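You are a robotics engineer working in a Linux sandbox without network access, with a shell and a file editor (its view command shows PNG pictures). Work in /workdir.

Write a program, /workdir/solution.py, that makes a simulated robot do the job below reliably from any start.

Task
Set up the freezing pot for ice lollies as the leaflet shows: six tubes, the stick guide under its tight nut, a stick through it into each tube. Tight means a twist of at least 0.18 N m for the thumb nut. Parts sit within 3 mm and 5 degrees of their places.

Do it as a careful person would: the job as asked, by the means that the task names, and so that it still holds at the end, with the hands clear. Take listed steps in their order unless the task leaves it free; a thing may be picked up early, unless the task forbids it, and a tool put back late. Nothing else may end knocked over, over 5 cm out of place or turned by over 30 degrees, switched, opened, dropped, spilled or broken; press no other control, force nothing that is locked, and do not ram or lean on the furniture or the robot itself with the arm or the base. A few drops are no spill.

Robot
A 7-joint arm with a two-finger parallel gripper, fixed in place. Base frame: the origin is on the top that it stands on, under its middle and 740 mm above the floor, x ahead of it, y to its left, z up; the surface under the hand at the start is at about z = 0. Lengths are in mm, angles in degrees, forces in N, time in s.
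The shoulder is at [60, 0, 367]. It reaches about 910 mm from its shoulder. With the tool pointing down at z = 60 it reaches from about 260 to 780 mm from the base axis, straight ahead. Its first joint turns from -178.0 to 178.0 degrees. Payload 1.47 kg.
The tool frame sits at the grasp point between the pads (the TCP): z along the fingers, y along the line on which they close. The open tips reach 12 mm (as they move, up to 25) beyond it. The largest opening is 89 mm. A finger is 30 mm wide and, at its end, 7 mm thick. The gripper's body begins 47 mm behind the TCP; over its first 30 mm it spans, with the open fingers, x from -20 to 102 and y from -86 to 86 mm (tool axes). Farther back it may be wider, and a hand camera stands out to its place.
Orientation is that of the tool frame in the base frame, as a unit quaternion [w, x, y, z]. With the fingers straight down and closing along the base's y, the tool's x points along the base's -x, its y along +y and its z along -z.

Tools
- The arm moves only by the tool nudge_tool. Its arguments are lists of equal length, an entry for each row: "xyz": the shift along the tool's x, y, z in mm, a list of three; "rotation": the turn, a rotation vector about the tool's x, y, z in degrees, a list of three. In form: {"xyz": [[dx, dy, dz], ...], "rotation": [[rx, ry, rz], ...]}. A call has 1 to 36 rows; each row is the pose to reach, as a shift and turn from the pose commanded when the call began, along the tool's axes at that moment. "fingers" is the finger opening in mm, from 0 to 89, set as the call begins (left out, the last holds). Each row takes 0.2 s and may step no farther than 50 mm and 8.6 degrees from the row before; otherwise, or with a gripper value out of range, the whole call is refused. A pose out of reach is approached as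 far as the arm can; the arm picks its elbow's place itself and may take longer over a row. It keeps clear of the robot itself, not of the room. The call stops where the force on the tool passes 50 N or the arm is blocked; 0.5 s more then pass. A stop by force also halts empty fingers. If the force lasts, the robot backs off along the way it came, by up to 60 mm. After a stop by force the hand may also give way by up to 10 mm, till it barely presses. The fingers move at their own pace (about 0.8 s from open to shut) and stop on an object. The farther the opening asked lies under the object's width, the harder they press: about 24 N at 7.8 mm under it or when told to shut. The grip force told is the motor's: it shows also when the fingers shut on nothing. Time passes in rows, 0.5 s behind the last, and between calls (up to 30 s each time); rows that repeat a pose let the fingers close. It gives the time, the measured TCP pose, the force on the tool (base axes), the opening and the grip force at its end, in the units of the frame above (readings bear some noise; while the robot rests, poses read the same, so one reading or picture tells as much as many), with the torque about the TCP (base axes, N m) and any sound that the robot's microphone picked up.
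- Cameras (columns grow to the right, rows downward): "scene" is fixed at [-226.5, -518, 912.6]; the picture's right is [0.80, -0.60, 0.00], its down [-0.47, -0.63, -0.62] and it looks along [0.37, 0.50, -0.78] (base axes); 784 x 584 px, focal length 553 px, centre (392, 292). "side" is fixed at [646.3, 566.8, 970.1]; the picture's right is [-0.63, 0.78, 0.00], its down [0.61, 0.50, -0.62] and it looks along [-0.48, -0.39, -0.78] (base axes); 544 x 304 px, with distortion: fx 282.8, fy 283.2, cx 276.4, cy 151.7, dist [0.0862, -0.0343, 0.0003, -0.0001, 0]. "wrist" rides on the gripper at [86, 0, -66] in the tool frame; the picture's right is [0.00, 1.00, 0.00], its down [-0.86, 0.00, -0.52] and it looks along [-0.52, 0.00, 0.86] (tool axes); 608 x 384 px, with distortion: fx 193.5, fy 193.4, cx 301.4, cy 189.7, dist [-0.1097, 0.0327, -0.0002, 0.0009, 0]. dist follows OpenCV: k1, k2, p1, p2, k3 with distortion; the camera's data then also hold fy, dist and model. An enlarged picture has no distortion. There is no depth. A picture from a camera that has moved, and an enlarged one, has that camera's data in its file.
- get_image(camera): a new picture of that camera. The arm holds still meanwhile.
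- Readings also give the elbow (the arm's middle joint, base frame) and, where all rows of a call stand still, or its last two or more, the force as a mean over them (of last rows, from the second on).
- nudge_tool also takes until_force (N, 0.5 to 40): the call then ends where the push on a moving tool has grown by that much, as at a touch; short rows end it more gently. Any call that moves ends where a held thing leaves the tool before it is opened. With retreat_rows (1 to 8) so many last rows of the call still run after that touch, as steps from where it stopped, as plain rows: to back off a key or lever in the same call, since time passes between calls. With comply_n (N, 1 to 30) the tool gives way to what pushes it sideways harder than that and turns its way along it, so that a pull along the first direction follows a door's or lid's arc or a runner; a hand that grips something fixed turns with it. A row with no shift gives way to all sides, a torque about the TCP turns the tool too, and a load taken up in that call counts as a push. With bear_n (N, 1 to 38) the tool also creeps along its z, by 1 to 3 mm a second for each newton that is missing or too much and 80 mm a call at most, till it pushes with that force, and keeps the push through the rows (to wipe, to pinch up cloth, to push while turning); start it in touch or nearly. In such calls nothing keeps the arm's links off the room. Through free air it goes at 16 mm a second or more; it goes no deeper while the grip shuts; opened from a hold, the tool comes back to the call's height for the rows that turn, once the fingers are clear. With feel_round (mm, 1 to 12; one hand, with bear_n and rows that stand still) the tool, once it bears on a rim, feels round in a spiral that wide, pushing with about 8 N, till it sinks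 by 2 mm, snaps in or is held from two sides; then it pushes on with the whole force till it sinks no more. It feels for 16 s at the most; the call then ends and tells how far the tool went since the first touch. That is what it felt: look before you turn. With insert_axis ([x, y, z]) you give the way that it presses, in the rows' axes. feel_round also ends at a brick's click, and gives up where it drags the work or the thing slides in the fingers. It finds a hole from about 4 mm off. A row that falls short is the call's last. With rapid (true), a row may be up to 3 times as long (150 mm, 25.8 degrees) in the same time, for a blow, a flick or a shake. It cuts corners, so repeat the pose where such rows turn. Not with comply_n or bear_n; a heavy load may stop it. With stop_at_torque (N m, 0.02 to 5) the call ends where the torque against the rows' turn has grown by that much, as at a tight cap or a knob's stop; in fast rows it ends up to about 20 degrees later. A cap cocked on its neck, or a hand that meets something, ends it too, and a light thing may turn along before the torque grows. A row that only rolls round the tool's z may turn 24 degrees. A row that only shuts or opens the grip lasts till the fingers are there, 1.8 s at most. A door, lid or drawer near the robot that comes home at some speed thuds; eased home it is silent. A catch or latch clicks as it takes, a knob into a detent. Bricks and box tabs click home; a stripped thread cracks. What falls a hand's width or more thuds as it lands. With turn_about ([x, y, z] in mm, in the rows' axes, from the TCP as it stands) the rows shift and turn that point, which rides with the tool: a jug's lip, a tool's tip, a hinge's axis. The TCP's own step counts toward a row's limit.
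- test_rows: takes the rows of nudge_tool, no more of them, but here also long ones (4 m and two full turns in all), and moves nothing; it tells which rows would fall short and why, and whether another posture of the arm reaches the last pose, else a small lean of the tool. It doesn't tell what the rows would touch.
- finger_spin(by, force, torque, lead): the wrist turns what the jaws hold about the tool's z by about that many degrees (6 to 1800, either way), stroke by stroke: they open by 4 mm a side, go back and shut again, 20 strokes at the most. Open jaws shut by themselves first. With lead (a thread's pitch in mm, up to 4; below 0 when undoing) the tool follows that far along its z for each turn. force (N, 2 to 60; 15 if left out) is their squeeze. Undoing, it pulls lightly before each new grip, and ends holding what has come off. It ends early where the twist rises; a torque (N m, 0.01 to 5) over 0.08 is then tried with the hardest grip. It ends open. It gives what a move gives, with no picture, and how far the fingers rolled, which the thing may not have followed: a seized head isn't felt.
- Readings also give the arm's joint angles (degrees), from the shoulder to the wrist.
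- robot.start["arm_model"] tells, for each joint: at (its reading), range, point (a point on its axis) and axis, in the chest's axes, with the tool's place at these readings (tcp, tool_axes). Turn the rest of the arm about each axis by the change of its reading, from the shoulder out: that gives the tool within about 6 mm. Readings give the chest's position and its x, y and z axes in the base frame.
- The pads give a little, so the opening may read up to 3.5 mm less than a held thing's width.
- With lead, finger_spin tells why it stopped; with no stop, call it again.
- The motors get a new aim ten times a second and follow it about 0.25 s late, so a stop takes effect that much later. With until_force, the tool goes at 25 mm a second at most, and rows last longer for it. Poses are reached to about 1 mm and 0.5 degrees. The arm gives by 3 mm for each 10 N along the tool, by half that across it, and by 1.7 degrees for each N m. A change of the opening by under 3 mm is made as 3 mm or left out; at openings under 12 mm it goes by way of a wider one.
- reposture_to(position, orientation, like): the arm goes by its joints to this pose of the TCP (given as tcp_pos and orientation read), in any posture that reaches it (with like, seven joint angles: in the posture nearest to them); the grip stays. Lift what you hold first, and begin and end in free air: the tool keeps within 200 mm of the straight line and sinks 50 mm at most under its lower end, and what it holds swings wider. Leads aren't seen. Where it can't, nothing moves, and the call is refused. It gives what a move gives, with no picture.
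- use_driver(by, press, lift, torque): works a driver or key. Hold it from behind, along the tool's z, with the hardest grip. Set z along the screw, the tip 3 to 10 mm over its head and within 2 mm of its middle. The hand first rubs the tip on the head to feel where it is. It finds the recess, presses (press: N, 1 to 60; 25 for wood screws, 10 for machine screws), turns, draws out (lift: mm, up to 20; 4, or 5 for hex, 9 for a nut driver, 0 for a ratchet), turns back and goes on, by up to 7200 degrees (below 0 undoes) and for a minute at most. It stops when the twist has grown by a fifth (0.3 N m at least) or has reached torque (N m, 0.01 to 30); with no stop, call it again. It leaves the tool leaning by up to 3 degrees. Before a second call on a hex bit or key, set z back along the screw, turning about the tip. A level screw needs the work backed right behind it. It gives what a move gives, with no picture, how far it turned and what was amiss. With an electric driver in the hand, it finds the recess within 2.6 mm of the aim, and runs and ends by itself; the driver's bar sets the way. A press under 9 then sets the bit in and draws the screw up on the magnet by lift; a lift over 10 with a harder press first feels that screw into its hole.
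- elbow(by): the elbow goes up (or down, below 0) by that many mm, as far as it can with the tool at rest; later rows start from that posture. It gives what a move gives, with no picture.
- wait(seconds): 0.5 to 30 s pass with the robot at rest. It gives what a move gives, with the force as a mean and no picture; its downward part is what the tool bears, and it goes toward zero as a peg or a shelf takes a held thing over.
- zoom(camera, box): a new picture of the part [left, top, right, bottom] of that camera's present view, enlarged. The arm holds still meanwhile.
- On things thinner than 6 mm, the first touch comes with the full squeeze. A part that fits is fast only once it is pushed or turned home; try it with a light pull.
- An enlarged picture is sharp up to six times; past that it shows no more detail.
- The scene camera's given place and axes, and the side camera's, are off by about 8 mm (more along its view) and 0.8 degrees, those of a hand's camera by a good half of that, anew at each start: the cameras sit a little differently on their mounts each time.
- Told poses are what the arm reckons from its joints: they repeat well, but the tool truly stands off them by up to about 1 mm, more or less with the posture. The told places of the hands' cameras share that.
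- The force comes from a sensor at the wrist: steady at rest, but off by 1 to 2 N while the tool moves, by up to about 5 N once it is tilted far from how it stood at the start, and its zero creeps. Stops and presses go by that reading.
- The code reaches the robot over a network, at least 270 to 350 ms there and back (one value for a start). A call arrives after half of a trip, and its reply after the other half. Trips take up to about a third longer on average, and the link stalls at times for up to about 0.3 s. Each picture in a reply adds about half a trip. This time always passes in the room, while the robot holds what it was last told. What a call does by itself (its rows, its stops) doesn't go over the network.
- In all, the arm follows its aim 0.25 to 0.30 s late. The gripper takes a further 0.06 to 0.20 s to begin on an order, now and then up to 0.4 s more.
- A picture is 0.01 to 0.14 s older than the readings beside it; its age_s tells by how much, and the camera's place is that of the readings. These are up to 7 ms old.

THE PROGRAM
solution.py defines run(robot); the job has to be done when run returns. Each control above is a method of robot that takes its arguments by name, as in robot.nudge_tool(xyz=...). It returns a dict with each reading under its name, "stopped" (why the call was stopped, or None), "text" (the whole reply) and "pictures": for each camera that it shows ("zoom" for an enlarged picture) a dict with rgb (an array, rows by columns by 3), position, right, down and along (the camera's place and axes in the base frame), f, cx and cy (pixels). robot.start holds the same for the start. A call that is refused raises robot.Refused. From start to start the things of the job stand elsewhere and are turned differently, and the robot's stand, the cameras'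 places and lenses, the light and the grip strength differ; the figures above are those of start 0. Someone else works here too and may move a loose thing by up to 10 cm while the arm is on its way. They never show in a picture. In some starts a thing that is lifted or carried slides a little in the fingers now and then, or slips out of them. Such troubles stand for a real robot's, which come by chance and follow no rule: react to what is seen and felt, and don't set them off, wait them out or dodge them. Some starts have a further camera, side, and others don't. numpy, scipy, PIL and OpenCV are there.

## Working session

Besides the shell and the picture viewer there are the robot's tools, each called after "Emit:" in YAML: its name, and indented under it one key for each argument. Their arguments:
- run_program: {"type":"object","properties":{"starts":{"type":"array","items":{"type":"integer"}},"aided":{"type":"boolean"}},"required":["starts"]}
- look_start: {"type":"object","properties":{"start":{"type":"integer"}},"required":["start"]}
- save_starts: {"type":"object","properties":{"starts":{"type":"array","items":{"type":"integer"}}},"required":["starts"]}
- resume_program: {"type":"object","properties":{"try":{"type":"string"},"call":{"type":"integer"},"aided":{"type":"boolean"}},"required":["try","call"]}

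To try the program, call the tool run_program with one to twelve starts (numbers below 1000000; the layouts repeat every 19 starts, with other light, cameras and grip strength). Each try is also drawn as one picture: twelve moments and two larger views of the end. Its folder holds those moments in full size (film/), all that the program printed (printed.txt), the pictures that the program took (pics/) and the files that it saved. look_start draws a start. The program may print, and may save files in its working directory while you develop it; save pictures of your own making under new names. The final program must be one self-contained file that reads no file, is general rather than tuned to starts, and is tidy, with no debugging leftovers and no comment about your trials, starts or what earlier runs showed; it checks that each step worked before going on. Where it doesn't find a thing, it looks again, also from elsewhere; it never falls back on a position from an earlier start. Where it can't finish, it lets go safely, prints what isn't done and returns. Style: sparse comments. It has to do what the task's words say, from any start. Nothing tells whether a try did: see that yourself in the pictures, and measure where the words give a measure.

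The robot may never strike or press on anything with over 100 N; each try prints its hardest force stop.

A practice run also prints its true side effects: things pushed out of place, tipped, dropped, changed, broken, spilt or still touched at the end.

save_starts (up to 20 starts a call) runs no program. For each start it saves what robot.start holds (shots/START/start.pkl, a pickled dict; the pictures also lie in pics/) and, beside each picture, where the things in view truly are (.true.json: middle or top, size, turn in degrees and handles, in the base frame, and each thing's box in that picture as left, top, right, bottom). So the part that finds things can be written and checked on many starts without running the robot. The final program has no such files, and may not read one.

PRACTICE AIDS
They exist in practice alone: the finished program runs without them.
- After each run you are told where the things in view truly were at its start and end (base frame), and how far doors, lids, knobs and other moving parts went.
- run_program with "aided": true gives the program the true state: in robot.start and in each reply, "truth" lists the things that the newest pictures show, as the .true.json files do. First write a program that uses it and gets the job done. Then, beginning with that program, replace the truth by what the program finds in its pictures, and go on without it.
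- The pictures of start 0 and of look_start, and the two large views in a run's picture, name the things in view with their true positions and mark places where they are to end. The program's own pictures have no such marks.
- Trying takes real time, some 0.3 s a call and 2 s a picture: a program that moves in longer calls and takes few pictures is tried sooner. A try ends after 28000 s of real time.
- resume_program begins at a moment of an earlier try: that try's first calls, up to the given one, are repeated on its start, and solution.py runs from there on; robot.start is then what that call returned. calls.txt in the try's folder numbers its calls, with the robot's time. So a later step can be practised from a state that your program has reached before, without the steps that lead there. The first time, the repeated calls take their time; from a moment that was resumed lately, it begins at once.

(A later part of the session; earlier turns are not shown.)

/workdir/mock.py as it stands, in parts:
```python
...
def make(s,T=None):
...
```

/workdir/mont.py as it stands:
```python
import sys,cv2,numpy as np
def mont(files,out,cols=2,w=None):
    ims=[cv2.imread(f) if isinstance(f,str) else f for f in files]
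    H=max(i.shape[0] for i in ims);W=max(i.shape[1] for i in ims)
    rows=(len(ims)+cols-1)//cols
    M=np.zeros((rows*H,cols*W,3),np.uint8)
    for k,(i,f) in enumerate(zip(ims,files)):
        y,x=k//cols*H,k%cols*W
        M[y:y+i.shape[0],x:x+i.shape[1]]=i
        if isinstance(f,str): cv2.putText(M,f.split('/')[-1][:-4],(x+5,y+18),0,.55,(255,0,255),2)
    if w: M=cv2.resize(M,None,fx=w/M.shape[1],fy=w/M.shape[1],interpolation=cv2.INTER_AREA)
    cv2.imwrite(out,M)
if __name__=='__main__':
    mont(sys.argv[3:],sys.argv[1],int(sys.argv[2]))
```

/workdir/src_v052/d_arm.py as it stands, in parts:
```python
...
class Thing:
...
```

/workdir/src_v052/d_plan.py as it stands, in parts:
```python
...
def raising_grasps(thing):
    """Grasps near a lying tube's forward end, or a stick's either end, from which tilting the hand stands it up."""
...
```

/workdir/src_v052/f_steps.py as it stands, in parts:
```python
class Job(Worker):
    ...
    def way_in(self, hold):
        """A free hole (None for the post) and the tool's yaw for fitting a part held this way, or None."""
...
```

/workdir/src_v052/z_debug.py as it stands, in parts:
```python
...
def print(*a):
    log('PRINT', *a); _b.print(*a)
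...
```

```bash
cd /workdir && cat src/d_plan.py && cat mock.py && cat stage2.sh && cat build.sh
```

```text
# For each grip: the opening to come with, the width held, how deep the pads reach below the point taken.
GRIPS = {'tube': (44, 25.7, 20), 'fallen tube': (48, 25.7, 10.5), 'nut': (50, 32.3, 12), 'guide': (89, 76.8, 10.3),
         'eye': (36, 18.7, 10), 'stick': (20, 5.9, 26), 'fallen stick': (28, 5.9, 2.2),
         'tube ends': (89, 76, 10), 'propped stick': (18, 5.9, 2.2)}
TILTS = (0, 10, -10, 20, -20, 30, -30, 45)
# The hand's turn and tilt on a lying part, and its tilt when that part is upright.
RAISINGS = (180, 50, -40), (0, -25, 65), (180, 60, -30), (180, 65, -25)
HOVER = 100


@dataclass
class Grasp:
    pose: np.ndarray
    hold: Hold
    grip: str
    way_out: tuple = (0, 0, 0)


def grasp_at(thing, grip, point, yaw, tilt, foot_z=0):
    """The grasp that has this point of a thing in the middle of the pads' part that meets it."""
    _, width, depth = GRIPS[grip]
    sine, cosine = abs(np.sin(np.radians(tilt))), np.cos(np.radians(tilt))
    span = min(32, depth / max(sine, 1e-6))
    inside = [(span / 2 - 16) * np.sign(tilt), 0, fingertips(width) - (depth - span * sine / 2) / cosine]
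    q = pose(point, point[2], yaw, tilt)
    q = moved(q, -frame(q) @ inside)
    foot = np.r_[thing.xy, foot_z]
    return Grasp(q, Hold(thing.kind, (foot - q[:3]) @ frame(q), tilt, thing.yaw - yaw, width), grip)


def skewed_grasp(thing, along, skew, turn, tilt):
    """A grasp of a lying part, which swings into line with the pads as they close."""
    point, heading = thing.point(along, 0), thing.yaw + skew
    aligned = Thing(thing.kind, point - along * unit(heading), heading)
    return grasp_at(aligned, thing.kind, np.r_[point, GRIPS[thing.kind][1] / 2], heading + turn, tilt)


def end_grasps(tube, z, tilt):
    """Grasps from end to end of a tube that lies level at this height."""
    return [grasp_at(Thing('fallen tube', tube.xy, tube.yaw), 'tube ends',
                     np.r_[tube.point(0, aside), z], tube.yaw + turn, tilt, z - 13)
            for aside, turn in product((0, 6, -6), (90, -90))]


def lying_grasps(thing, tilts):
    """Groups of grasps of a lying part, those that are far out of line with it last."""
    def across(alongs, skews, tilt):
        return [skewed_grasp(thing, *choice, tilt) for choice in product(alongs, skews, (0, 180))]

    for tilt in tilts:
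        yield across([0], [0], tilt)
        yield across((0, -18, 18), (0, -10, 10, -20, 20), tilt)
        if thing.kind == 'fallen tube':
            yield end_grasps(thing, 13, tilt)
    for tilt in tilts[1:]:
        yield across((0, -18, 18), (-35, 35), tilt)


def propped_grasps(tube, tilt):
    """Grasps across a tube that lies against or on something."""
    rise, run = np.sin(np.radians(tube.slope)), np.cos(np.radians(tube.slope))
    lowest = tube.z - 38 * abs(rise) - 13 * run
    return [grasp_at(Thing('fallen tube', tube.xy, tube.yaw), 'fallen tube',
                     np.r_[tube.point(along * run, 0), tube.z + along * rise], tube.yaw + turn, tilt, lowest)
            for along, turn in product(range(-24, 25, 8), (0, 180))]


def drawing_grasps(stick, draw, inset, tilt):
    """Grasps this far in from a free end of a propped stick, which is then drawn out lengthwise."""
    for (heading, slope), turn in product(((stick.yaw, stick.slope), (stick.yaw + 180, -stick.slope)), (0, 180)):
        if slope > -8 and (inset > 5 or slope < 20):
            axis = rising(heading, slope)
            foot = np.r_[stick.xy, stick.z] - 60 * axis
            toppled = Thing('fallen stick', foot[:2] + 60 * unit(heading), heading)
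            point = foot + (HEIGHT['stick'] - inset) * axis + 6 * UP
            grasp = grasp_at(toppled, stick.kind, point, heading + turn, tilt, foot[2] - 3)
            grasp.way_out = tuple(draw * rising(heading, max(slope, 3)))
            yield grasp


def grasps(thing):
    """Groups of grasps, the plainest first: the hand leans out toward far things and back toward near ones."""
    outward = polar(thing.xy)[1] > 330
    tilts = sorted(TILTS, key=lambda tilt: (abs(tilt), (tilt > 0) != outward))
    if thing.kind.startswith('fallen'):
        yield from lying_grasps(thing, tilts + [60])
        return
    for tilt in tilts:
        if thing.kind == 'guide':
            yaws = thing.yaw + np.arange(6) * 60
            if tilt == 0:
                yield [grasp_at(thing, 'guide', np.r_[thing.xy, 12], yaw, 0) for yaw in yaws]
            yield [grasp_at(thing, 'eye', np.r_[thing.xy + RING * unit(yaw), 12], yaw + turn, tilt)
                   for yaw in yaws for turn in (0, 180)]
        elif thing.kind == 'propped tube':
            yield propped_grasps(thing, tilt) + (end_grasps(thing, thing.z, tilt) if abs(thing.slope) < 9 else [])
        elif thing.kind == 'propped stick':
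            for draw, inset in product((110, 60, 25, 5), (18, 8, 0)):
                yield list(drawing_grasps(thing, draw, inset, tilt))
        else:
            foot_z = 8 if thing.kind == 'stick' else 0
            point = np.r_[thing.xy, foot_z + HEIGHT[thing.kind]]
            yield [grasp_at(thing, thing.kind, point, yaw, tilt, foot_z) for yaw in range(0, 360, 10)]


def raising_grasps(thing):
    """Grasps near a lying tube's forward end, or a stick's either end, from which tilting the hand stands it up."""
    kind, width = thing.kind.split()[1], GRIPS[thing.kind][1]
    for (turn, tilt, upright), end in product(RAISINGS, (0, 180) if kind == 'stick' else (0,)):
        point, foot = (np.r_[thing.xy + along * unit(thing.yaw + end), width / 2]
                       for along in (HEIGHT[kind] / 2 - 17, -HEIGHT[kind] / 2))
        q = grasp_at(thing, thing.kind, point, thing.yaw + end + turn, tilt).pose
        yield [Grasp(q, Hold(kind, (foot - q[:3]) @ frame(q), upright, 0, width), thing.kind)]


def merit(q, width, boxes, rise=HOVER, fold=FOLD):
    """How well the hand can go straight down to a pose: None if it cannot, else more is better."""
    joints, above = posture(q, fold), posture(moved(q, rise * UP), fold)
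    if joints is None or above is None or np.abs(joints - above).max() > 70:
        return None
    fingers, body = room(joints, width, boxes)
    if fingers < 2 or body < 5:
        return None
    return min(fingers, 12) + min(body, 36) / 3 - (abs(joints[4]) + abs(joints[6])) / 60 - ramp(above[3], 170, 179)


def ranked(options, rate):
    rated = [(rate(option), option) for option in options]
    return [option for score, option in sorted(rated, key=lambda r: -(r[0] or 0)) if score is not None]
# kinematic dry run of the whole job on true layouts (no pictures)
import lib
from lib import *
lib.log=lambda *a: None
class Fake:
    class Refused(Exception): pass
    def __init__(s,st): s.start=st
from t7 import layout
class MArm(Arm):
    def rows(s,poses,**o):
        for q in poses:
            j=posture(q,TIGHT_FOLD)
            if j is not None: s.joints=j
        s.at=s.aim=np.array(poses[-1]); s.reply=dict(stopped=None,wrist_torque=[0,0,0])
        if 'fingers' in o: s.width=o['fingers']
    def swing(s,j): s.joints=j; s.at=s.aim=s.pose_of(*chain(j)[:2])
    def feel(s,q,force=4,step=4): s.rows([moved(q,UP*{3.5:5,2.5:4}.get(force,0))]); return force==3.5
class MJob(Job):
    def look_at(s,t): pass
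    def zoom_on(s,*a): return type('V',(),dict(wide=0))
    def open_end(s,t): return t.yaw
    def look_at_pot(s,yaw=None):
        yaws=[yaw]*(yaw is not None)+[polar(s.pot.xy)[0]+t for t in (0,60,-60,120,-120)]
        q=next(s.pot_views(yaws),None)
        if q is None: raise Trouble('no pot view')
        s.travel(q)
    def hover(s,thing,options):
        g=super().hover(thing,options); s.g=g; return g
    def pick(s,thing,options=grasps):
        grip=s.arm.grip; s.arm.grip=lambda w: grip(w or GRIPS[s.g.grip][1])
        super().pick(thing,options); g=s.g; del s.arm.grip
        s.out.append(f"{g.grip[0] if g.grip[0]!='f' else 'F'}{g.pose[4]:.0f}".replace('0','',int(g.pose[4]==0))); return g
    def fit_tube(s): s.tubes.add(s.insert('tube',84))
    def fit_guide(s): s.insert('guide',112); s.guide_on=True
    def fit_nut(s): s.insert('nut',112); s.nut_on=True
    def tighten_nut(s): s.out.append(f'T{s.turning_range()[1]}'); s.tight=True
    def fit_stick(s): s.sticks.add(s.insert('stick',112))
def make(s,T=None):
    j=MJob(Fake(pickle.load(open(f'shots/{s}/start.pkl','rb')))); j.arm=MArm(j.robot); j.out=[]
    j.arm.swing(posture(pose((410,0),350,0)))
    j.table=np.array([[-100,-800],[850,-800],[850,800],[-100,800]],np.float32)[:,None]
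    for th in T or layout(s):
        if th.kind=='pot': j.pot=th
        else: j.things.append(th)
    n={1:-135,6:180,2:45,3:-45,5:-45,9:-45,14:-45,16:-45,18:-45,10:-45,11:-45}.get(s,0); d={1:235,6:225}.get(s,700)
    j.fixtures=[STAND,Thing('wall',AXIS+d*unit(n),n-90)]
    return j
def dry(j):
    try:
        while j.left_to_do(): j.left_to_do()[0][0]()
    except Trouble as e: j.out.append('!! '+str(e))
    return ' '.join(j.out)
#!/bin/bash
# stage2.sh "MOUNT" "STATE"  : resume with the plain job
cd /workdir; ./build.sh >/dev/null
{ cat dev/resume.py; echo "
def _run(robot):
    job = resumed(robot, [$1], $2)
    log('RECOVER'); job.work(); job.leave(); print('left', len(job.left_to_do()))"; } >> solution.py; python -m py_compile solution.py
#!/bin/bash
cd /workdir; if [ "$1" = final ]; then cat src/[a-y]_*.py | grep -v '^ *log(' > solution.py; else cat src/*.py > solution.py; fi; python -m pyflakes solution.py 2>/dev/null; python -m py_compile solution.py; wc -l solution.py
```

```bash
cd /workdir && cat src/e_job.py && cat dev/resume.py
```

```text
class Worker:
    """Looks at the table and moves about over it without touching anything."""

    def __init__(self, robot):
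        self.robot, self.arm, self.camera = robot, Arm(robot), Camera()
        picture, axes = robot.start['pictures']['wrist'], frame(self.arm.at)
        self.lens = ((picture['position'] - self.arm.at[:3]) @ axes,
                     np.array([picture[key] for key in ('right', 'down', 'along')]) @ axes)
        self.table, self.fixtures = np.zeros((1, 2), np.float32), [STAND]
        self.things, self.pot, self.hold, self.calibrated = [], None, None, False
        self.tubes, self.sticks, self.guide_on, self.nut_on, self.tight = set(), set(), False, False, False
        self.pot_yaw, self.in_block, self.phantoms, self.tried = 0, 6, [], []
        self.turns = cycle((0, 22, -11, 11))

    def boxes(self, *without):
        boxes = [box for thing in self.fixtures + self.things if thing not in without for box in solids(thing)]
        if self.pot:
            boxes += solids(self.pot, SOLIDS['pot'] + [(*RING * SIXFOLD[k], 0, 0, 14, 84) for k in self.tubes]
                            + [(*RING * SIXFOLD[k], 0, 0, 4, 132) for k in self.sticks]
                            + [(0, 0, 0, 0, 66, 98)] * self.guide_on + [(0, 0, 0, 0, 17, 112)] * self.nut_on)
        return np.array(boxes, float)

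    def travel(self, q, lowest=None):
        """Goes to a pose in free air by the lowest way that is clear."""
        arm, goal, boxes = self.arm, posture(q, TIGHT_FOLD), np.vstack([self.boxes(), (0, 0, 0, 0, 0, 2000, 30)])
        if goal is None:
            raise Trouble('a pose is out of reach')

        def gap(joints):
            return min(room(joints, arm.width, boxes, self.hold))

        def raised(q, z, inner, level):
            azimuth, radius = polar(q)
            if q[2] > z - 15 and radius > inner:
                return []
            easy = np.clip(radius, max(inner, 310), 600)
            ways = [(max(radius, inner), *q[3:5]), (easy, *q[3:5]), (easy, q[3], 0)] * (not level) + [(450, azimuth, 0)]
            postures = (posture(pose(AXIS + r * unit(azimuth), max(z, q[2]), yaw, tilt)) for r, yaw, tilt in ways)
            return [next(joints for joints in postures if joints is not None)]

        if lowest is None:
            near = np.linalg.norm(q[:2] - arm.at[:2]) < 150
            lowest = min(q[2], arm.at[2]) if near else CARRY_Z + (self.hold.foot[2] if self.hold else 25)
        need, best, widest = min(20, gap(arm.joints) - 1, gap(goal) - 1), None, 2
        for level, z, inner in product((False, True), np.arange(lowest, 480, 30), (0, 330)):
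            route = [arm.joints, *raised(arm.at, z, inner, level), *raised(q, z, inner, level), goal]
            least = min(gap(a + (b - a) * f) for a, b in zip(route, route[1:]) for f in np.linspace(0, 1, 16))
            if least > widest + .5 or least > need:
                best, widest = route, least
            if least > need:
                break
        if not best:
            raise Trouble('there is no clear way')
        for joints in best[1:]:
            arm.swing(joints)

    def picture(self):
        return View(self.robot.get_image(camera='wrist')['pictures']['wrist'], self.camera, self.arm.width > 85)

    def zoom(self, points):
        """An enlarged picture that takes in these points."""
        axes = frame(self.arm.at)
        lens = View({**self.robot.start['pictures']['wrist'], 'position': self.arm.at[:3] + axes @ self.lens[0],
                     **dict(zip(('right', 'down', 'along'), self.lens[1] @ axes.T))}, self.camera)
        pixels, size = lens.project(points), np.array(lens.rgb.shape[1::-1])
        low, high = (pixels.min(0) - 6).clip(0, size - 40), (pixels.max(0) + 6).clip(40, size)
        box = [int(v) for v in (*low, *np.maximum(high, low + 30))]
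        return View(self.robot.zoom(camera='wrist', box=box)['pictures']['zoom'], self.camera)

    def zoom_on(self, xy, radius, *heights):
        return self.zoom(np.vstack([circle(np.r_[xy, z], radius)[0] for z in heights]))

    def all_of(self, *kinds):
        return [thing for thing in self.things if thing.kind in kinds]

    def inside_table(self, xy):
        return cv2.pointPolygonTest(self.table, tuple(xy), True)

    def overview(self, turn):
        """Wide pictures of the whole table from above everything on it."""
        def clear_of_walls(q):
            return abs(q[3]) < 25 or self.inside_table(q[:2]) > 70 and min(room(posture(q), 89, self.boxes())) > 30

        self.arm.grip(89)
        side, views = np.copysign(1, polar(self.arm.at)[0]), []
        for radius, tilt, azimuth in OVERVIEW:
            azimuths = np.linspace(side * azimuth + turn, 0, 13)
            stances = (pose(AXIS + radius * unit(a), SURVEY_Z, a, tilt) for a in azimuths)
            self.travel(next(filter(clear_of_walls, stances)), SURVEY_Z)
            views.append(self.picture())
            learn_colours(self.camera, views)
            self.table = table_outline(views, .6)
        return views

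    def views_round(self, xy, radius, height, stances):
        """Enlarged pictures of a place, from each stance (turn, height, way back from it) that can be taken."""
        views, azimuth = [], polar(xy)[0]
        for turn, z, back in stances:
            yaw = azimuth + turn
            over, short_of = xy - back * unit(yaw), xy - 110 * unit(azimuth + turn / 2)
            for q in pose(over, z, yaw), pose(over, 310, yaw), pose(short_of, z, azimuth, 20):
                joints = posture(q) if polar(q)[1] > (450 if q[4] else 165) else None
                if joints is not None and min(room(joints, self.arm.width, self.boxes())) > 20:
                    self.travel(q)
                    views.append(self.zoom_on(xy, radius, height))
                    break
        return views

    def note(self, kind, views, count=1):
        """Adds up to so many things of a kind to those known; tells how many were not found."""
        for _, xy, yaw in match(kind, views, *WORKSPACE, boxes=self.boxes()) if count else ():
            on_table = kind == 'leaflet' or self.inside_table(xy) > 12
            phantom = any(kind == other.kind and np.linalg.norm(xy - other.xy) < 10 for other in self.phantoms)
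            if count and on_table and not phantom and clearance(np.array([[*xy, 0, 0]]), self.boxes()) > 4:
                self.things.append(Thing(kind, xy, yaw))
                count -= 1
        return count

    def note_propped_tubes(self, views, count):
        """Adds up to so many tubes that lie against or on other things; tells how many were not found."""
        for tube in propped_tubes(views, self.boxes(*self.fixtures, *self.all_of('leaflet'))) if count else ():
            known = self.all_of('fallen tube', 'propped tube')
            if count and all(np.linalg.norm(tube[:2] - other.xy) > 22 for other in known):
                close = self.views_round(tube[:2], 60, tube[2], ALL_ROUND)
                score, tube = fit_propped(close, tube) if len(close) > 1 else (0, tube)
                log('propped', round(score, 2), tube, len(close))
                if score > .55:
                    self.things.append(Thing('propped tube', tube[:2], tube[3], tube[2], tube[4]))
                    count -= 1
        return count

    def sticks_astray(self):
        return max(0, 6 - len(self.sticks) - self.in_block - len(self.all_of('fallen stick', 'propped stick')))

    def note_sticks(self, views):
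        """Adds the sticks in the block and on the table; one that has slipped may also be back in its hole."""
        self.note('fallen stick', views, self.sticks_astray())
        for block in self.all_of('stick block'):
            self.things += [Thing('stick', block.point(*slot)) for slot in SLOTS]
            for view in self.views_round(block.xy, 100, 38, ALL_ROUND[::2]) if self.sticks_astray() else ():
                self.measure(block, view)

    def note_propped_sticks(self):
        """Adds the sticks astray that lie by, on or against the pot or a block."""
        for support in self.pot, *self.all_of('stick block', 'tube block'):
            views = self.views_round(support.xy, 150, 40, ALL_ROUND) if self.sticks_astray() else []
            self.note('fallen stick', views, self.sticks_astray() if views else 0)
            while self.sticks_astray() and len(views) > 2:
                score, stick = propped_stick(views, support.xy, self.boxes())
                log('propped stick', round(score, 2), stick, len(views))
                if score < .63:
                    break
                self.things.append(Thing('propped stick', stick[:2], stick[3], stick[2], stick[4]))

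    def find_pot(self, views, centre, half, step=None):
        """Takes the pot's rough place from the views; tells whether it was seen."""
        boxes = [box for leaflet in self.all_of('leaflet') for box in solids(leaflet)]
        kinds = ['pot'] + ['filled pot', 'covered pot'] * self.calibrated
        found = [(*hit, kind) for kind in kinds for hit in match(kind, views, centre, half, step, boxes)]
        if found:
            _, xy, yaw, kind = max(found, key=lambda hit: hit[0])
            self.pot_yaw += wrap(yaw - self.pot_yaw, 60)
            self.pot, self.guide_on = Thing('pot', xy, self.pot_yaw), kind == 'covered pot'
        return bool(found)

    def survey(self):
        """Finds everything on the table, looking again from elsewhere while something is missing."""
        views = []
        for again in False, True:
            turn = next(self.turns)
            views += self.overview(turn)
            learn_colours(self.camera, views)
            self.table, self.things, self.pot = table_outline(views, .7), [], None
            if not self.note('leaflet', views):
                self.fixtures = [STAND, wall_behind(self.things[0], self.table)]
                log('wall', self.fixtures[1])
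            if not (self.things or again) or not self.find_pot(views, *WORKSPACE):
                continue
            if not self.calibrated:
                self.calibrate()
            for leaflet in self.things:
                for _, leaflet.xy, leaflet.yaw in match('leaflet', views, leaflet.xy, 25, 5):
                    break
            self.look_at_pot(polar(self.pot.xy)[0] + 3 * turn)
            self.note('tube block', views)
            missing = self.note('stick block', views)
            missing += self.note('guide', views, not self.guide_on) + self.note('nut', views, not self.nut_on)
            tubes = self.note('fallen tube', views, self.note('tube', views, 6 - len(self.tubes)))
            self.note_sticks(views)
            if again:
                tubes = self.note_propped_tubes(views, tubes)
                self.note_propped_sticks()
            missing += tubes + self.sticks_astray()
            if not missing:
                return
        self.phantoms = []
        if not self.pot:
            raise Trouble('the pot was not found')

    def calibrate(self):
        """Finds how the camera really sits on the hand from several views of the empty pot."""
        views, sightings = [], []
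        stances = (-110, 310, 100), (-70, 190, 50), (0, 310, 40), (70, 190, 90), (110, 310, 30)
        for view in self.views_round(self.pot.xy, POT_RADIUS + 20, POT_TOP, stances):
            for _, *rough in match('pot', [view], self.pot.xy, 24, 2)[:1]:
                views.append(view)
                sightings.append(fit_standing(view, pot_outline, *rough)[:2])
        if len(views) < 3:
            raise Trouble('the pot was not seen from enough sides')
        self.pot.xy, self.pot.yaw, self.calibrated = fit_mount(self.camera, views, sightings)
        if not self.calibrated:
            self.camera.mount = np.zeros(6)
            raise Trouble('the views of the pot do not agree')

    def pot_views(self, yaws):
        """Poses with the camera over the pot and what is held above it."""
        hold = self.hold or Hold('', np.zeros(3), 0)
        for part, yaw in product((1, .5, 0), yaws):
            q = hold.tool_pose(self.pot.xy, max(CARRY_Z, 220 - hold.foot[2]), yaw)
            eye = q[:3] + frame(q) @ self.lens[0]
            ahead = (eye[2] - 70) * np.tan(np.radians(8 - min(0, hold.tilt)))
            q[:2] += part * (self.pot.xy + ahead * unit(yaw) - eye[:2])
            joints = posture(q)
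            if joints is not None and min(room(joints, self.arm.width, self.boxes(), self.hold)) > 8:
                yield q

    def look_at_pot(self, yaw):
        """Measures where the pot stands and what is in it, from elsewhere if one view is not enough."""
        for attempt in range(4):
            yaws = [yaw] + [polar(self.pot.xy)[0] + turn for turn in (0, 60, -60, 120, -120)]
            q = next(self.pot_views(np.roll(yaws, -max(0, attempt - 1))), None)
            if q is None:
                break
            self.travel(q)
            view = self.zoom_on(self.pot.xy, POT_RADIUS + 18, POT_TOP, 84)
            seen = self.find_pot([view], self.pot.xy, 12, 2)
            if seen and (self.read_guide(view) if self.guide_on else self.read_holes(view)):
                return
            self.find_pot([self.picture()], self.pot.xy, 130)
        raise Trouble('the pot cannot be made out')

    def holes(self):
        return self.pot.xy + RING * unit(self.pot.yaw + np.arange(6) * 60)

    def read_guide(self, view):
        pot = self.pot
        pot.xy, pot.yaw, met = fit_standing(view, guide_outline, pot.xy, pot.yaw, SEAT['guide'])
        brass = share(view, 'brass', circle(np.r_[pot.xy, 114], 11)[0])
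        hub = share(view, 'red', circle(np.r_[pot.xy, 97.5], 14.5)[0])
        shafts = [np.array([[*xy, z] for z in range(104, 122)]) for xy in self.holes()]
        canes = [share(view, 'cane', shaft) - share(view, 'table', shaft) for shaft in shafts]
        log('covered', pot, round(met, 2), round(brass, 2), round(hub, 2), np.round(canes, 2))
        if met > .5:
            self.nut_on = brass > .4 or (self.nut_on and hub < .6)
            if not (self.hold and self.hold.tilt):  # seen aslant, what is held may cover an eye
                self.sticks = {k for k in range(6) if canes[k] > .5}
        return met > .5

    def read_holes(self, view):
        pot, filled, empty = self.pot, set(), set()
        pot.xy = fit_standing(view, lambda eye: pot_outline(eye, ()), pot.xy, pot.yaw)[0]
        for _ in range(2):
            for k, xy in enumerate(self.holes()):
                blue = share(view, 'blue', np.vstack([circle(np.r_[xy, POT_TOP], r)[0] for r in (4, 7, 10, 12)]))
                as_hole = fit_standing(view, hole_outline, xy, 0)[2]
                mouth, _, as_tube = fit_standing(view, tube_outline, xy, 0, SEAT['tube'])
                if blue > .2 and as_hole > .8:
                    empty.add(k)
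                elif blue < .2 and as_tube > max(.6, as_hole - .1) and np.linalg.norm(mouth - xy) < 3.5:
                    filled.add(k)
            pot.xy, pot.yaw, met = fit_standing(view, lambda eye: pot_outline(eye, empty, filled), pot.xy, pot.yaw)
        log('pot', pot, round(met, 2), filled, empty)
        if met > .5:
            self.tubes = (self.tubes | filled) - empty
        return met > .5

    def look_at(self, thing):
        """Measures a loose thing from close by, a standing stick by its block."""
        seen = self.all_of('stick block')[0] if thing.kind == 'stick' else thing
        if seen.kind in CLOSE_LOOKS:
            _, radius, height = CLOSE_LOOKS[seen.kind]
            self.measure(seen, self.zoom_on(seen.xy, radius + 22, 0, height))

    def measure(self, thing, view):
        outline, radius, _ = CLOSE_LOOKS[thing.kind]
        found = match(thing.kind, [view], thing.xy, 16, 1 if radius < 70 else 2)
        if not found:
            self.phantoms.append(thing)
            raise Trouble(f'the {thing.kind} is no longer there')
        _, xy, yaw = found[0]
        xy, yaw, met = fit_standing(view, outline, xy, yaw) if outline else fit_lying(view, thing.kind, xy, yaw)
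        log('close', thing, '->', xy, round(yaw, 1), round(found[0][0], 2), round(met, 2))
        if met < .4:
            raise Trouble(f'the {thing.kind} cannot be made out')
        period = TEMPLATES[thing.kind][1]
        thing.xy, thing.yaw, thing.doubtful = xy, thing.yaw + (wrap(yaw - thing.yaw, period) if period else 0), met < .8
        if thing.kind == 'stick block':
            self.read_block(view, thing)

    def read_block(self, view, block):
        for stick in self.all_of('stick'):
            stick.xy = min((block.point(*slot) for slot in SLOTS), key=lambda xy: np.linalg.norm(xy - stick.xy))
            hole = share(view, 'black', circle(np.r_[stick.xy, 38], 1.2)[0])
            shaft = share(view, 'bamboo', np.array([[*stick.xy, z] for z in range(60, 120)]))
            if hole > .5 and shaft < .6:
                self.things.remove(stick)
        self.in_block = len(self.all_of('stick'))


def resumed(robot, mount, **state):
    robot.start = {**robot.wait(seconds=.5), 'pictures': robot.get_image(camera='wrist')['pictures']}
    job = Job(robot)
    job.calibrated, job.camera.mount = True, np.array(mount)
    job.__dict__.update(state)
    return job
```

View /workdir/runs/052_start203/film.png

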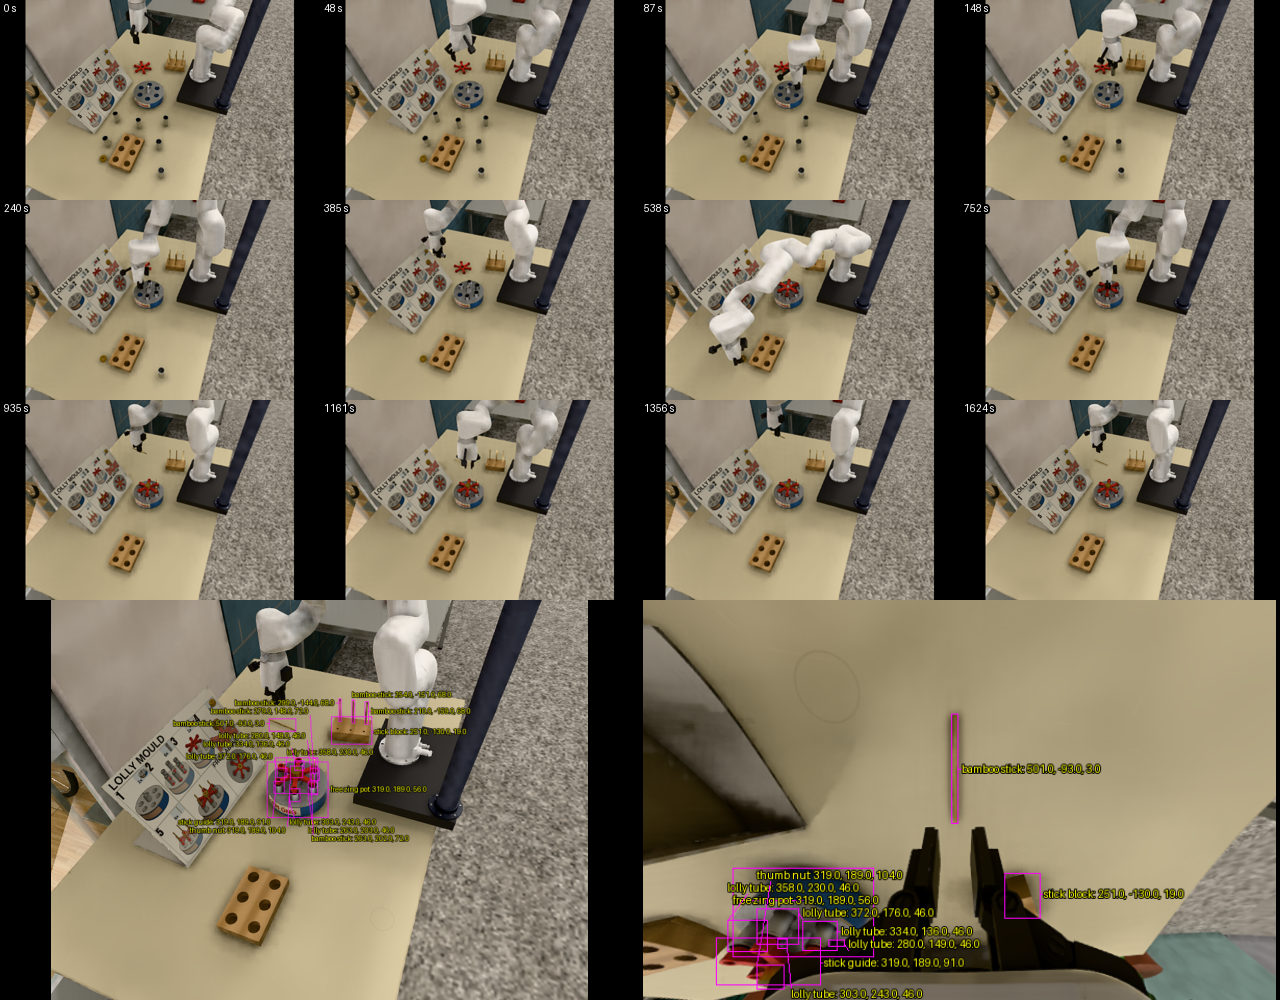

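```bash
cd /workdir && ./build.sh >/dev/null && cat lib.py | head -30 && cat > t60.py <<'E'
# which raising tilts have a way in, per layout and per set of sticks in
from mock import *
import sys
from multiprocessing import Pool
def one(s):
    j=make(s)
    j.things=[t for t in j.things if t.kind not in('tube','guide','nut')]
    j.tubes=set(range(6)); j.guide_on=j.nut_on=j.tight=True
    order=sorted(range(6),key=j.distance_of)
    out=[]
    for n in range(6):
        j.sticks=set(order[:n])
        holds=[g.hold for g, in raising_grasps(Thing('fallen stick',np.array([450.,0])))][::2]
        out.append(''.join(str(order.index(w[0])) if (w:=j.way_in(h)) else '-' for h in holds))
    return f'{s:2d} pot {j.pot.xy.round()} '+' '.join(out)
with Pool(4) as p: print('\n'.join(p.map(one,range(19))))
E
OMP_NUM_THREADS=1 python t60.py; nproc
```

```text
import glob,pickle,json,time,sys
exec(''.join(open(f).read() for f in sorted(glob.glob('/workdir/src/[a-y]_*.py'))))
log=lambda *a:None
from mont import mont
np.set_printoptions(suppress=True,precision=2,linewidth=200)
def load(s):
    return pickle.load(open(sorted(glob.glob(f'/workdir/runs/*_start{s}/data.pkl'))[-1], 'rb'))
NAMES={'pot':'freezing pot','leaflet':'leaflet','tube':'lolly tube','fallen tube':'lolly tube','guide':'stick guide','nut':'thumb nut','tube block':'tube block','stick block':'stick block'}
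def truth(D,kind):
    return [t for t in D['truth'] if t['name']==NAMES[kind] and (t['tilt']>45)==kind.startswith('fallen')]
def session(s):
    """data, camera with the learnt colours and logged mount"""
    import re
    f=sorted(glob.glob(f'/workdir/runs/*_start{s}/data.pkl'))[-1]
    D=pickle.load(open(f,'rb')); cam=Camera()
    learn_colours(cam,[View(l['pic'],cam,True) for l in D['log'] if l['tag'].startswith('picture<overview')][:8])
    try: cam.mount=np.array(re.findall(r'^mount \[(.*?)\]',open(f.replace('data.pkl','log.txt')).read(),re.M)[0].split(),float)
    except Exception: cam.mount=pickle.load(open('/workdir/cal2.pkl','rb'))[s]
    return D,cam
def tr(l,name): return [t for t in l['truth'] or [] if t['name']==name]
 0 pot [393.  31.] 1-10 1-11 2-22 3-33 4-44 --55
 1 pot [569. -61.] 1-00 1-11 2-22 3-33 4-44 --55
 2 pot [ 536. -259.] 1-00 1-11 2-22 3-33 --44 --55
 3 pot [384. 139.] 1-00 1-11 2-22 3-33 4-44 5-55
 4 pot [308. 196.] 1-10 1-11 2-22 3-33 4-44 5-55
 5 pot [312. -62.] 1-10 1-11 2-22 3-33 4-44 5-55
 6 pot [ 441. -247.] 1-00 1-11 2-22 3-33 4-44 5-55
 7 pot [344. 175.] 1-10 1-11 2-22 3-33 4-44 5-55
 8 pot [382. 114.] 1-10 1-11 2-22 3-33 4-44 5-55
 9 pot [441. -64.] 1-00 1-11 2-22 3-33 4-44 --55
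10 pot [520.  47.] 1-00 1-11 2-22 3-33 4-44 5-55
11 pot [373. -18.] 1-10 1-11 2-22 3-33 4-44 5-55
12 pot [422.  37.] 1-00 1-11 2-22 3-33 4-44 5-55
13 pot [319. 189.] 1-10 1-11 2-22 3-33 5-44 5-55
14 pot [260.  80.] 1-10 1-11 2-22 3-33 4-44 5-55
15 pot [269. 185.] 1-10 1-11 2-22 3-33 4-44 5-55
16 pot [482. -74.] 1-10 1-11 2-22 3-33 4-44 --55
17 pot [318. 133.] 2-00 2-11 2-22 3-33 4-44 5-55
18 pot [402.  38.] 1-10 1-11 2-22 3-33 4-44 5-55
2
```

```bash
cd /workdir && cat src/d_arm.py
```

```text
@dataclass(eq=False)
class Thing:
    kind: str
    xy: np.ndarray
    yaw: float = 0.
    z: float = 0.  # of a propped part: the height of its middle and how steeply it rises
    slope: float = 0.
    doubtful: bool = False

    def point(self, x, y):
        return self.xy + x * unit(self.yaw) + y * unit(self.yaw + 90)


@dataclass
class Hold:
    """A part in the fingers: its foot in the tool frame, the tilt that sets it level, its turn and width."""
    kind: str
    foot: np.ndarray
    tilt: float
    turn: float = 0.
    width: float = 0.

    def tool_pose(self, xy, z, yaw):
        q = pose(xy, z, yaw, self.tilt)
        return moved(q, -frame(q) @ self.foot)


# Solids are upright rounded boxes: x, y, half length, half width, corner radius, top.
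SOLIDS = {
    'tube': [(0, 0, 0, 0, 14, 76)],
    'fallen tube': [(0, 0, 38, 14, 0, 28)],
    'propped tube': [(0, 0, 38, 14, 0, 16)],
    'nut': [(0, 0, 0, 0, 17, 14)],
    'guide': [(0, 0, 0, 0, 66, 12)],
    'stick': [(0, 0, 0, 0, 4, 128)],
    'fallen stick': [(0, 0, 60, 3, 0, 6)],
    'propped stick': [(0, 0, 60, 5, 0, 6)],
    'tube block': [(0, 0, 85, 56, 0, 32)],
    'stick block': [(0, 0, 40, 65, 0, 38)],
    'pot': [(0, 0, 0, 0, POT_RADIUS, POT_TOP), (0, 0, 0, 0, 15, 86), (0, 0, 0, 0, 11, 98), (0, 0, 0, 0, 4, STUD_TOP)],
    'leaflet': [(0, (z * LEAFLET_LEAN - z / 7) / 2, 210, 97 - (z * LEAFLET_LEAN + z / 7) / 2, 8, z + 18)
                for z in range(0, 260, 18)],
    'wall': [(0, 135, 2000, 100, 0, 2000)],
    'stand': [(-25, 45, 165, 182, 0, 100), (60, 0, 0, 0, 55, 250)]}

STAND = Thing('stand', np.zeros(2))

WRIST_HOUSING = (0, -58, 0, 48), (0, -72, -60, 38), (0, -55, -120, 40)

LOADS = {
    'tube': [(0, 0, z, 15) for z in (14, 30, 46, 62)],
    'fallen tube': [(x, 0, 14, 14) for x in (-26, 0, 26)],
    'nut': [(*10 * d, 8, 8) for d in SIXFOLD],
    'guide': [(*r * d, 8, 8) for d in SIXFOLD for r in (20, 40, 60)],
    'stick': [(0, 0, z, 5) for z in range(5, 120, 10)],
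    'fallen stick': [(x, 0, 3, 4) for x in range(-55, 60, 10)]}


def wall_behind(leaflet, table):
    """The wall along the table's edge to which the leaflet turns its back."""
    yaws = leaflet.yaw + np.arange(-30, 31)
    yaw = yaws[np.argmin(np.ptp(table @ unit(yaws).T, axis=0) * np.ptp(table @ unit(yaws + 90).T, axis=0))]
    depths = table @ unit(yaw + 90)
    return Thing('wall', min(depths.max(), depths.min() + TABLE_DEPTH) * unit(yaw + 90), yaw)


def solids(thing, shapes=None):
    rise = abs(np.sin(np.radians(thing.slope)))
    return [(*thing.point(x, y), thing.yaw, half_x, half_y, radius, thing.z + half_x * rise + top)
            for x, y, half_x, half_y, radius, top in shapes or SOLIDS[thing.kind]]


def beside(points, boxes):
    """How far each point lies outside each solid, seen from above."""
    d = points[..., None, :2] - boxes[:, :2]
    along, across = (abs((d * unit(boxes[:, 2] + turn)).sum(-1)) - boxes[:, 3 + i] for i, turn in enumerate((0, 90)))
    return (np.hypot(along.clip(0), across.clip(0)) - boxes[:, 5]).clip(0)


def clearance(spheres, boxes):
    return (np.hypot(beside(spheres, boxes), (spheres[:, None, 2] - boxes[:, 6]).clip(0)) - spheres[:, None, 3]).min()


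def fingertips(width):
    """How far the fingertips stand beyond the TCP at this opening."""
    return np.sqrt(55 ** 2 - (width / 2 - 9) ** 2) - 29.1


def hand_spheres(width):
    """The fingers and the rest of the hand as spheres (x, y, z, radius) in the tool frame."""
    tip, half = fingertips(width), width / 2
    knuckle = 44 + .38 * width
    finger = [(x, half + 3.5, tip - back, 4) for x in (-12.5, 0, 12.5) for back in (4, 14, 25, 37)]
    finger += [(x, half + 8, tip - back, 7) for x in (-3, 3) for back in (14, 26, 38)]
    finger += [(0, half + 9 + f * (knuckle - half - 9), tip - 45 - 30 * f, 12 + 5 * f) for f in (0, .33, .66, 1)]
    body = [(0, y, z, r) for y in (-30, 0, 30) for z, r in ((-72, 27), (-100, 34), (-135, 42))]
    body += [(-42, 0, z, 22) for z in (-96, -114)]
    body += [(62, 0, -110, 17), (95, 0, -85, 27), (0, 0, -180, 45), (0, 0, -235, 55)]
    return np.array(finger + [(x, -y, z, r) for x, y, z, r in finger], float), np.array(body, float)


def chain(joints):
    """The tool's place and axes, the elbow, the wrist and the forearm's axes for these joint angles."""
    offsets = [(0, 0, 0), (0, 0, 0), (0, 0, 293), (52.5, 0, 0), (-77.5, 0, 342.5), (0, 0, 0), (-76, 0, 97)]
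    turns = Rotation.from_rotvec(np.eye(3)[[2, 1, 2, 1, 2, 1, 2]] * np.array(joints)[:, None], degrees=True).as_matrix()
    points, axes = [np.r_[AXIS, SHOULDER_Z]], [np.eye(3)]
    for offset, turn in zip(offsets, turns):
        points.append(points[-1] + axes[-1] @ offset)
        axes.append(axes[-1] @ turn)
    return points[-1] + 150 * axes[-1][:, 2], axes[-1] * [-1, -1, 1], points[4], points[5], axes[5]


def mast_gap(joints):
    """How far the elbow, with its housing to one side, keeps from the robot's mast."""
    ends = Rotation.from_euler('ZYZ', joints[:3], degrees=True).apply([(52.5, 0, 293), (52.5, -92, 293)])
    return np.linalg.norm(AXIS + ends[:, :2] - MAST, axis=1).min() - MAST_ROOM


def solve(q, swivel, fold):
    """Joint angles for a pose, with the elbow swung aside by swivel and folded no further than fold, or None."""
    axes = frame(q)
    z = axes[:, 2]
    flange = q[:3] - HAND_LENGTH * z - np.r_[AXIS, SHOULDER_Z]
    outward = np.r_[unit(bearing(flange)), 0]
    link = np.cross(z, np.cross(UP, outward))
    for _ in range(8):
        link /= np.linalg.norm(link)
        wrist = flange - WRIST_OFFSET * link
        span = np.linalg.norm(wrist)
        if not 90 < span < 660:
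            return None
        reach = min(span, 648)
        lift = np.arccos((UPPER_ARM ** 2 + reach ** 2 - FOREARM ** 2) / (2 * UPPER_ARM * reach))
        bend = np.arccos((UPPER_ARM ** 2 + FOREARM ** 2 - reach ** 2) / (2 * UPPER_ARM * FOREARM))
        shoulder = np.degrees(np.arctan2(np.hypot(*wrist[:2]), wrist[2]) - lift) - 10.16
        elbow = 202.91 - np.degrees(bend)
        swung = Rotation.from_rotvec(swivel * wrist / span, degrees=True)
        upper, forearm = (swung * Rotation.from_euler(
            'ZY', [(bearing(wrist), shoulder), (bearing(wrist), shoulder + elbow)], degrees=True)).as_matrix()
        aside = forearm[:, 2] - (forearm[:, 2] @ z) * z
        if np.linalg.norm(aside) > .02:
            link = aside * np.sign(aside @ link)
    link /= np.linalg.norm(link)
    last = np.array([-link, np.cross(link, z), z]).T
    between, lean = forearm.T @ last, np.sign(shoulder)
    joints = np.array([bearing(lean * upper[:, 2]), lean * np.degrees(np.arccos(min(upper[2, 2], 1))),
                       bearing(lean * upper[2] * [-1, 1, 0]), elbow, bearing([between[1, 1], -between[0, 1]]),
                       bearing([between[2, 2], -between[2, 0]]), bearing(last.T @ -axes[:, 0])])
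    within = span < 644 and abs(shoulder) < 112 and elbow < fold and abs(joints[4]) < 130
    if within and -90 < joints[5] < 170 and abs(joints[6]) < 160 and np.linalg.norm(chain(joints)[0] - q[:3]) < 4:
        return joints
    return None


def posture(q, fold=FOLD):
    """Joint angles for a pose, with the elbow upright unless the mast is in its way, or None."""
    for swivel in 0, 12, -12, 24, -24, 36, -36:
        joints = solve(q, swivel, fold)
        if joints is None or mast_gap(joints) > 8:
            return joints
    return None


def room(joints, width, boxes, hold=None):
    """The least gaps to the solids: of the fingers with what they hold, and of the rest of the arm."""
    tcp, axes, elbow, wrist, forearm = chain(joints)
    fingers, body = hand_spheres(width)
    if hold:
        load = np.array(LOADS[hold.kind], float)
        load[:, :3] = hold.foot + load[:, :3] @ frame(pose((0, 0), 0, -hold.turn, hold.tilt))
        fingers = np.vstack([fingers, load])
    for spheres in fingers, body:
        spheres[:, :3] = tcp + spheres[:, :3] @ axes.T
    body = np.vstack([body, [(*wrist + f * (elbow - wrist), 55) for f in np.linspace(0, 1, 7)],
                      [(*wrist + forearm @ centre, radius) for *centre, radius in WRIST_HOUSING]])
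    return clearance(fingers, boxes), min(clearance(body, boxes), (body[:, 2] - body[:, 3]).min(), 4 * mast_gap(joints))


class Arm:
    """Moves the tool; aim is the pose last commanded, at the one last measured."""

    def __init__(self, robot):
        self.robot = robot
        self.read(robot.start)
        self.aim = self.at

    def read(self, reply):
        self.reply = reply
        self.joints, self.width = np.array(reply['joint angles']), reply['opening']
        self.at = self.pose_of(reply['tcp_pos'], Rotation.from_quat(np.roll(reply['orientation'], -1)).as_matrix())
        return reply['stopped']

    @staticmethod
    def pose_of(position, axes):
        return np.r_[position, Rotation.from_matrix(axes @ FLIP).as_euler('ZYX', degrees=True) * [1, -1, 1]]

    def rows(self, poses, **options):
        """Goes through the poses; tells why it stopped, if it did."""
        for i in range(0, len(poses), 36):
            part, axes = poses[i:i + 36], frame(self.aim)
            stopped = self.read(self.robot.nudge_tool(
                xyz=[((q[:3] - self.aim[:3]) @ axes).tolist() for q in part],
                rotation=[Rotation.from_matrix(axes.T @ frame(q)).as_rotvec(degrees=True).tolist() for q in part],
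                **options))
            short = any(key.startswith('out of reach') for key in self.reply)
            self.aim = self.at if stopped or short else part[-1]
            if stopped:
                return stopped
        return None

    def line(self, q, step):
        change = np.r_[q[:3] - self.aim[:3], wrap(q[3:] - self.aim[3:])]
        count = int(max(np.linalg.norm(change[:3]) / step, np.linalg.norm(change[3:]) / 7)) + 1
        return [self.aim + change * (i + 1) / count for i in range(count)]

    def move(self, q, step=40, **options):
        """A straight move that has to arrive."""
        stopped = self.rows(self.line(q, step), **options)
        if stopped or np.linalg.norm(self.at[:3] - q[:3]) > 5:
            raise Trouble(f'a move did not arrive ({stopped or "out of reach"})')

    def corrected(self, q):
        """The pose to command so as to be measured at q, given the present tracking error."""
        return q + np.r_[self.aim[:3] - self.at[:3], wrap(self.aim[3:] - self.at[3:])].clip(-2, 2)

    def feel(self, q, force=4, step=4):
        """A straight move that ends at a touch; tells whether it did."""
        stopped = self.rows(self.line(q, step), until_force=force)
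        if stopped and 'as much as was asked' not in stopped:
            raise Trouble(stopped)
        return bool(stopped)

    def search(self):
        """Feels round for the hole that what is held has just missed, and pushes it in."""
        self.rows([self.aim] * 2, bear_n=5, feel_round=3, insert_axis=(-UP @ frame(self.aim)).tolist())
        self.aim = self.at

    def grip(self, width):
        return self.rows([self.aim], fingers=width)

    def swing(self, joints):
        """Goes to a posture along the straight way between the joint angles."""
        start = self.joints
        legs = int(np.abs((joints - start) / [45, 50, 90, 70, 120, 70, 400]).max()) + 1
        for leg in range(legs):
            way = [start + (joints - start) * (leg + f) / legs for f in (.25, .5, .75, 1)]
            position, axes = chain(way[-1])[:2]
            try:
                stopped = self.read(self.robot.reposture_to(
                    position=position.tolist(), orientation=np.roll(Rotation.from_matrix(axes).as_quat(), 1).tolist(),
                    like=way[-1].tolist()))
            except self.robot.Refused:
                log('REFUSED', way[-1])
                for between in way:
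                    self.move(self.pose_of(*chain(between)[:2]))
                    if np.abs(self.joints - between)[:4].max() > 25:
                        raise Trouble('the arm has left its way')
                continue
            self.aim = self.at if stopped else self.pose_of(position, axes)
            if stopped:
                raise Trouble(stopped)
```

```bash
cd /workdir && cat offcal.py && ls runs/052_start203/pics | tail -30 && tail -45 runs/052_start203/calls.txt | cut -c1-200; cat t7.py | head -30
```

```text
# offline: mount from the saved pictures of a final-build run
from lib import *
from PIL import Image
def pics(run):
    out=[]
    for f in sorted(glob.glob(f'/workdir/runs/{run}/pics/*.json'),key=lambda f:int(f.split('/')[-1].split('_')[0])):
        n,k=f.split('/')[-1][:-5].split('_')[:2]
        if k in('wrist','zoom') and int(n)>0: out.append((int(n),k,f))
    return out
def pic(f):
    p=json.load(open(f)); p['rgb']=np.array(Image.open(f[:-5]+'.png').convert('RGB')); return p
def camera(run,xy):
    P=pics(run); cam=Camera()
    learn_colours(cam,[View(pic(f),cam,True) for n,k,f in P if k=='wrist'][:8])
    views,s=[],[]
    for n,k,f in [p for p in P if p[1]=='zoom'][:5]:
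        v=View(pic(f),cam)
        for _,*r in match('pot',[v],np.array(xy,float),24,2)[:1]:
            views.append(v); s.append(fit_standing(v,pot_outline,*r)[:2])
    print(fit_mount(cam,views,s),cam.mount)
    return cam
if __name__=='__main__': camera(sys.argv[1],list(map(float,sys.argv[2:4])))
794_wrist.json
794_wrist.png
797_wrist.json
797_wrist.png
799_wrist.json
799_wrist.png
802_zoom.json
802_zoom.png
807_zoom.json
807_zoom.png
822_wrist.json
822_wrist.png
825_wrist.json
825_wrist.png
828_wrist.json
828_wrist.png
830_wrist.json
830_wrist.png
833_wrist.json
833_wrist.png
836_wrist.json
836_wrist.png
838_wrist.json
838_wrist.png
841_wrist.json
841_wrist.png
846_zoom.json
846_zoom.png
852_zoom.json
852_zoom.png
755 1534.1 s nudge_tool
756 1536.4 s nudge_tool
757 1538.9 s reposture_to
758 1541.3 s reposture_to
759 1541.7 s get_image
760 1544.2 s reposture_to
761 1545.8 s reposture_to
762 1546.1 s get_image
763 1547.8 s reposture_to
764 1550.1 s reposture_to
765 1550.5 s get_image
766 1552.7 s reposture_to
767 1553.1 s get_image
768 1554.8 s reposture_to
769 1556.3 s reposture_to
770 1556.7 s get_image
771 1559.1 s reposture_to
772 1560.7 s reposture_to
773 1561.0 s get_image
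774 1562.7 s reposture_to
775 1563.0 s get_image
776 1565.6 s reposture_to
777 1567.1 s reposture_to
778 1567.5 s get_image
779 1574.7 s reposture_to
780 1576.6 s reposture_to
781 1578.4 s reposture_to
782 1580.3 s reposture_to
783 1580.7 s zoom
784 1589.1 s nudge_tool
785 1591.5 s reposture_to
786 1593.2 s reposture_to
787 1595.2 s reposture_to
788 1595.6 s zoom
789 1598.2 s nudge_tool
790 1600.6 s nudge_tool
791 1605.4 s nudge_tool
792 1606.9 s nudge_tool
793 1609.2 s nudge_tool
794 1613.3 s nudge_tool
795 1614.8 s reposture_to
796 1617.5 s nudge_tool
797 1621.0 s nudge_tool
798 1622.2 s nudge_tool
799 1624.3 s nudge_tool
from lib import *
def layout(s):
    T={}
    for c in ['scene','wrist','side']:
        for k in (s,s+19):
            try: t=json.load(open(f'shots/{k}/pics/000_{c}.true.json'))
            except: continue
            for th in t['things']:
                if not any(n==th['name'] and np.hypot(*(np.array(p[:2])-th['centre'][:2]))<8 for n,p in T): T[(th['name'],tuple(th['centre']))]=th
    K={v:k for k,v in NAMES.items()}; K['lolly tube']='tube'; K['bamboo stick']='stick'
    out=[]
    for th in T.values():
        k=K[th['name']]; yaw=th['yaw']
        if th['tilt']>45: k='fallen tube'; yaw+=90
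        out.append(Thing(k,np.array(th['centre'][:2]),yaw))
    return out
if __name__=='__main__':
  for s in range(19):
    things=layout(s); o=[]
    for t in things:
        if t.kind in('pot','leaflet','tube block','stick block'): continue
        boxes=np.array(solids(Thing('stand',np.zeros(2)))+[b for u in things if u is not t for b in solids(u)],float)
        for group in grasps(t):
            r=ranked(group,lambda g: merit(g.pose,GRIPS[g.grip][0],boxes))
            if r: break
        if not r: o.append(f'{t.kind} NONE {t.xy}'); continue
        g=r[0]; f,b=room(posture(g.pose),GRIPS[g.grip][0],boxes)
        if g.pose[4] or f<8 or b<15 or g.grip=='eye': o.append(f'{g.grip} r{polar(t.xy)[1]:.0f} t{g.pose[4]:.0f} y{wrap(g.pose[3]-polar(t.xy)[0]):.0f} f{f:.0f} b{b:.0f} {posture(g.pose).round().astype(int).tolist()}'.replace(', ',','))
    print(s,len(things),' | '.join(o))
```

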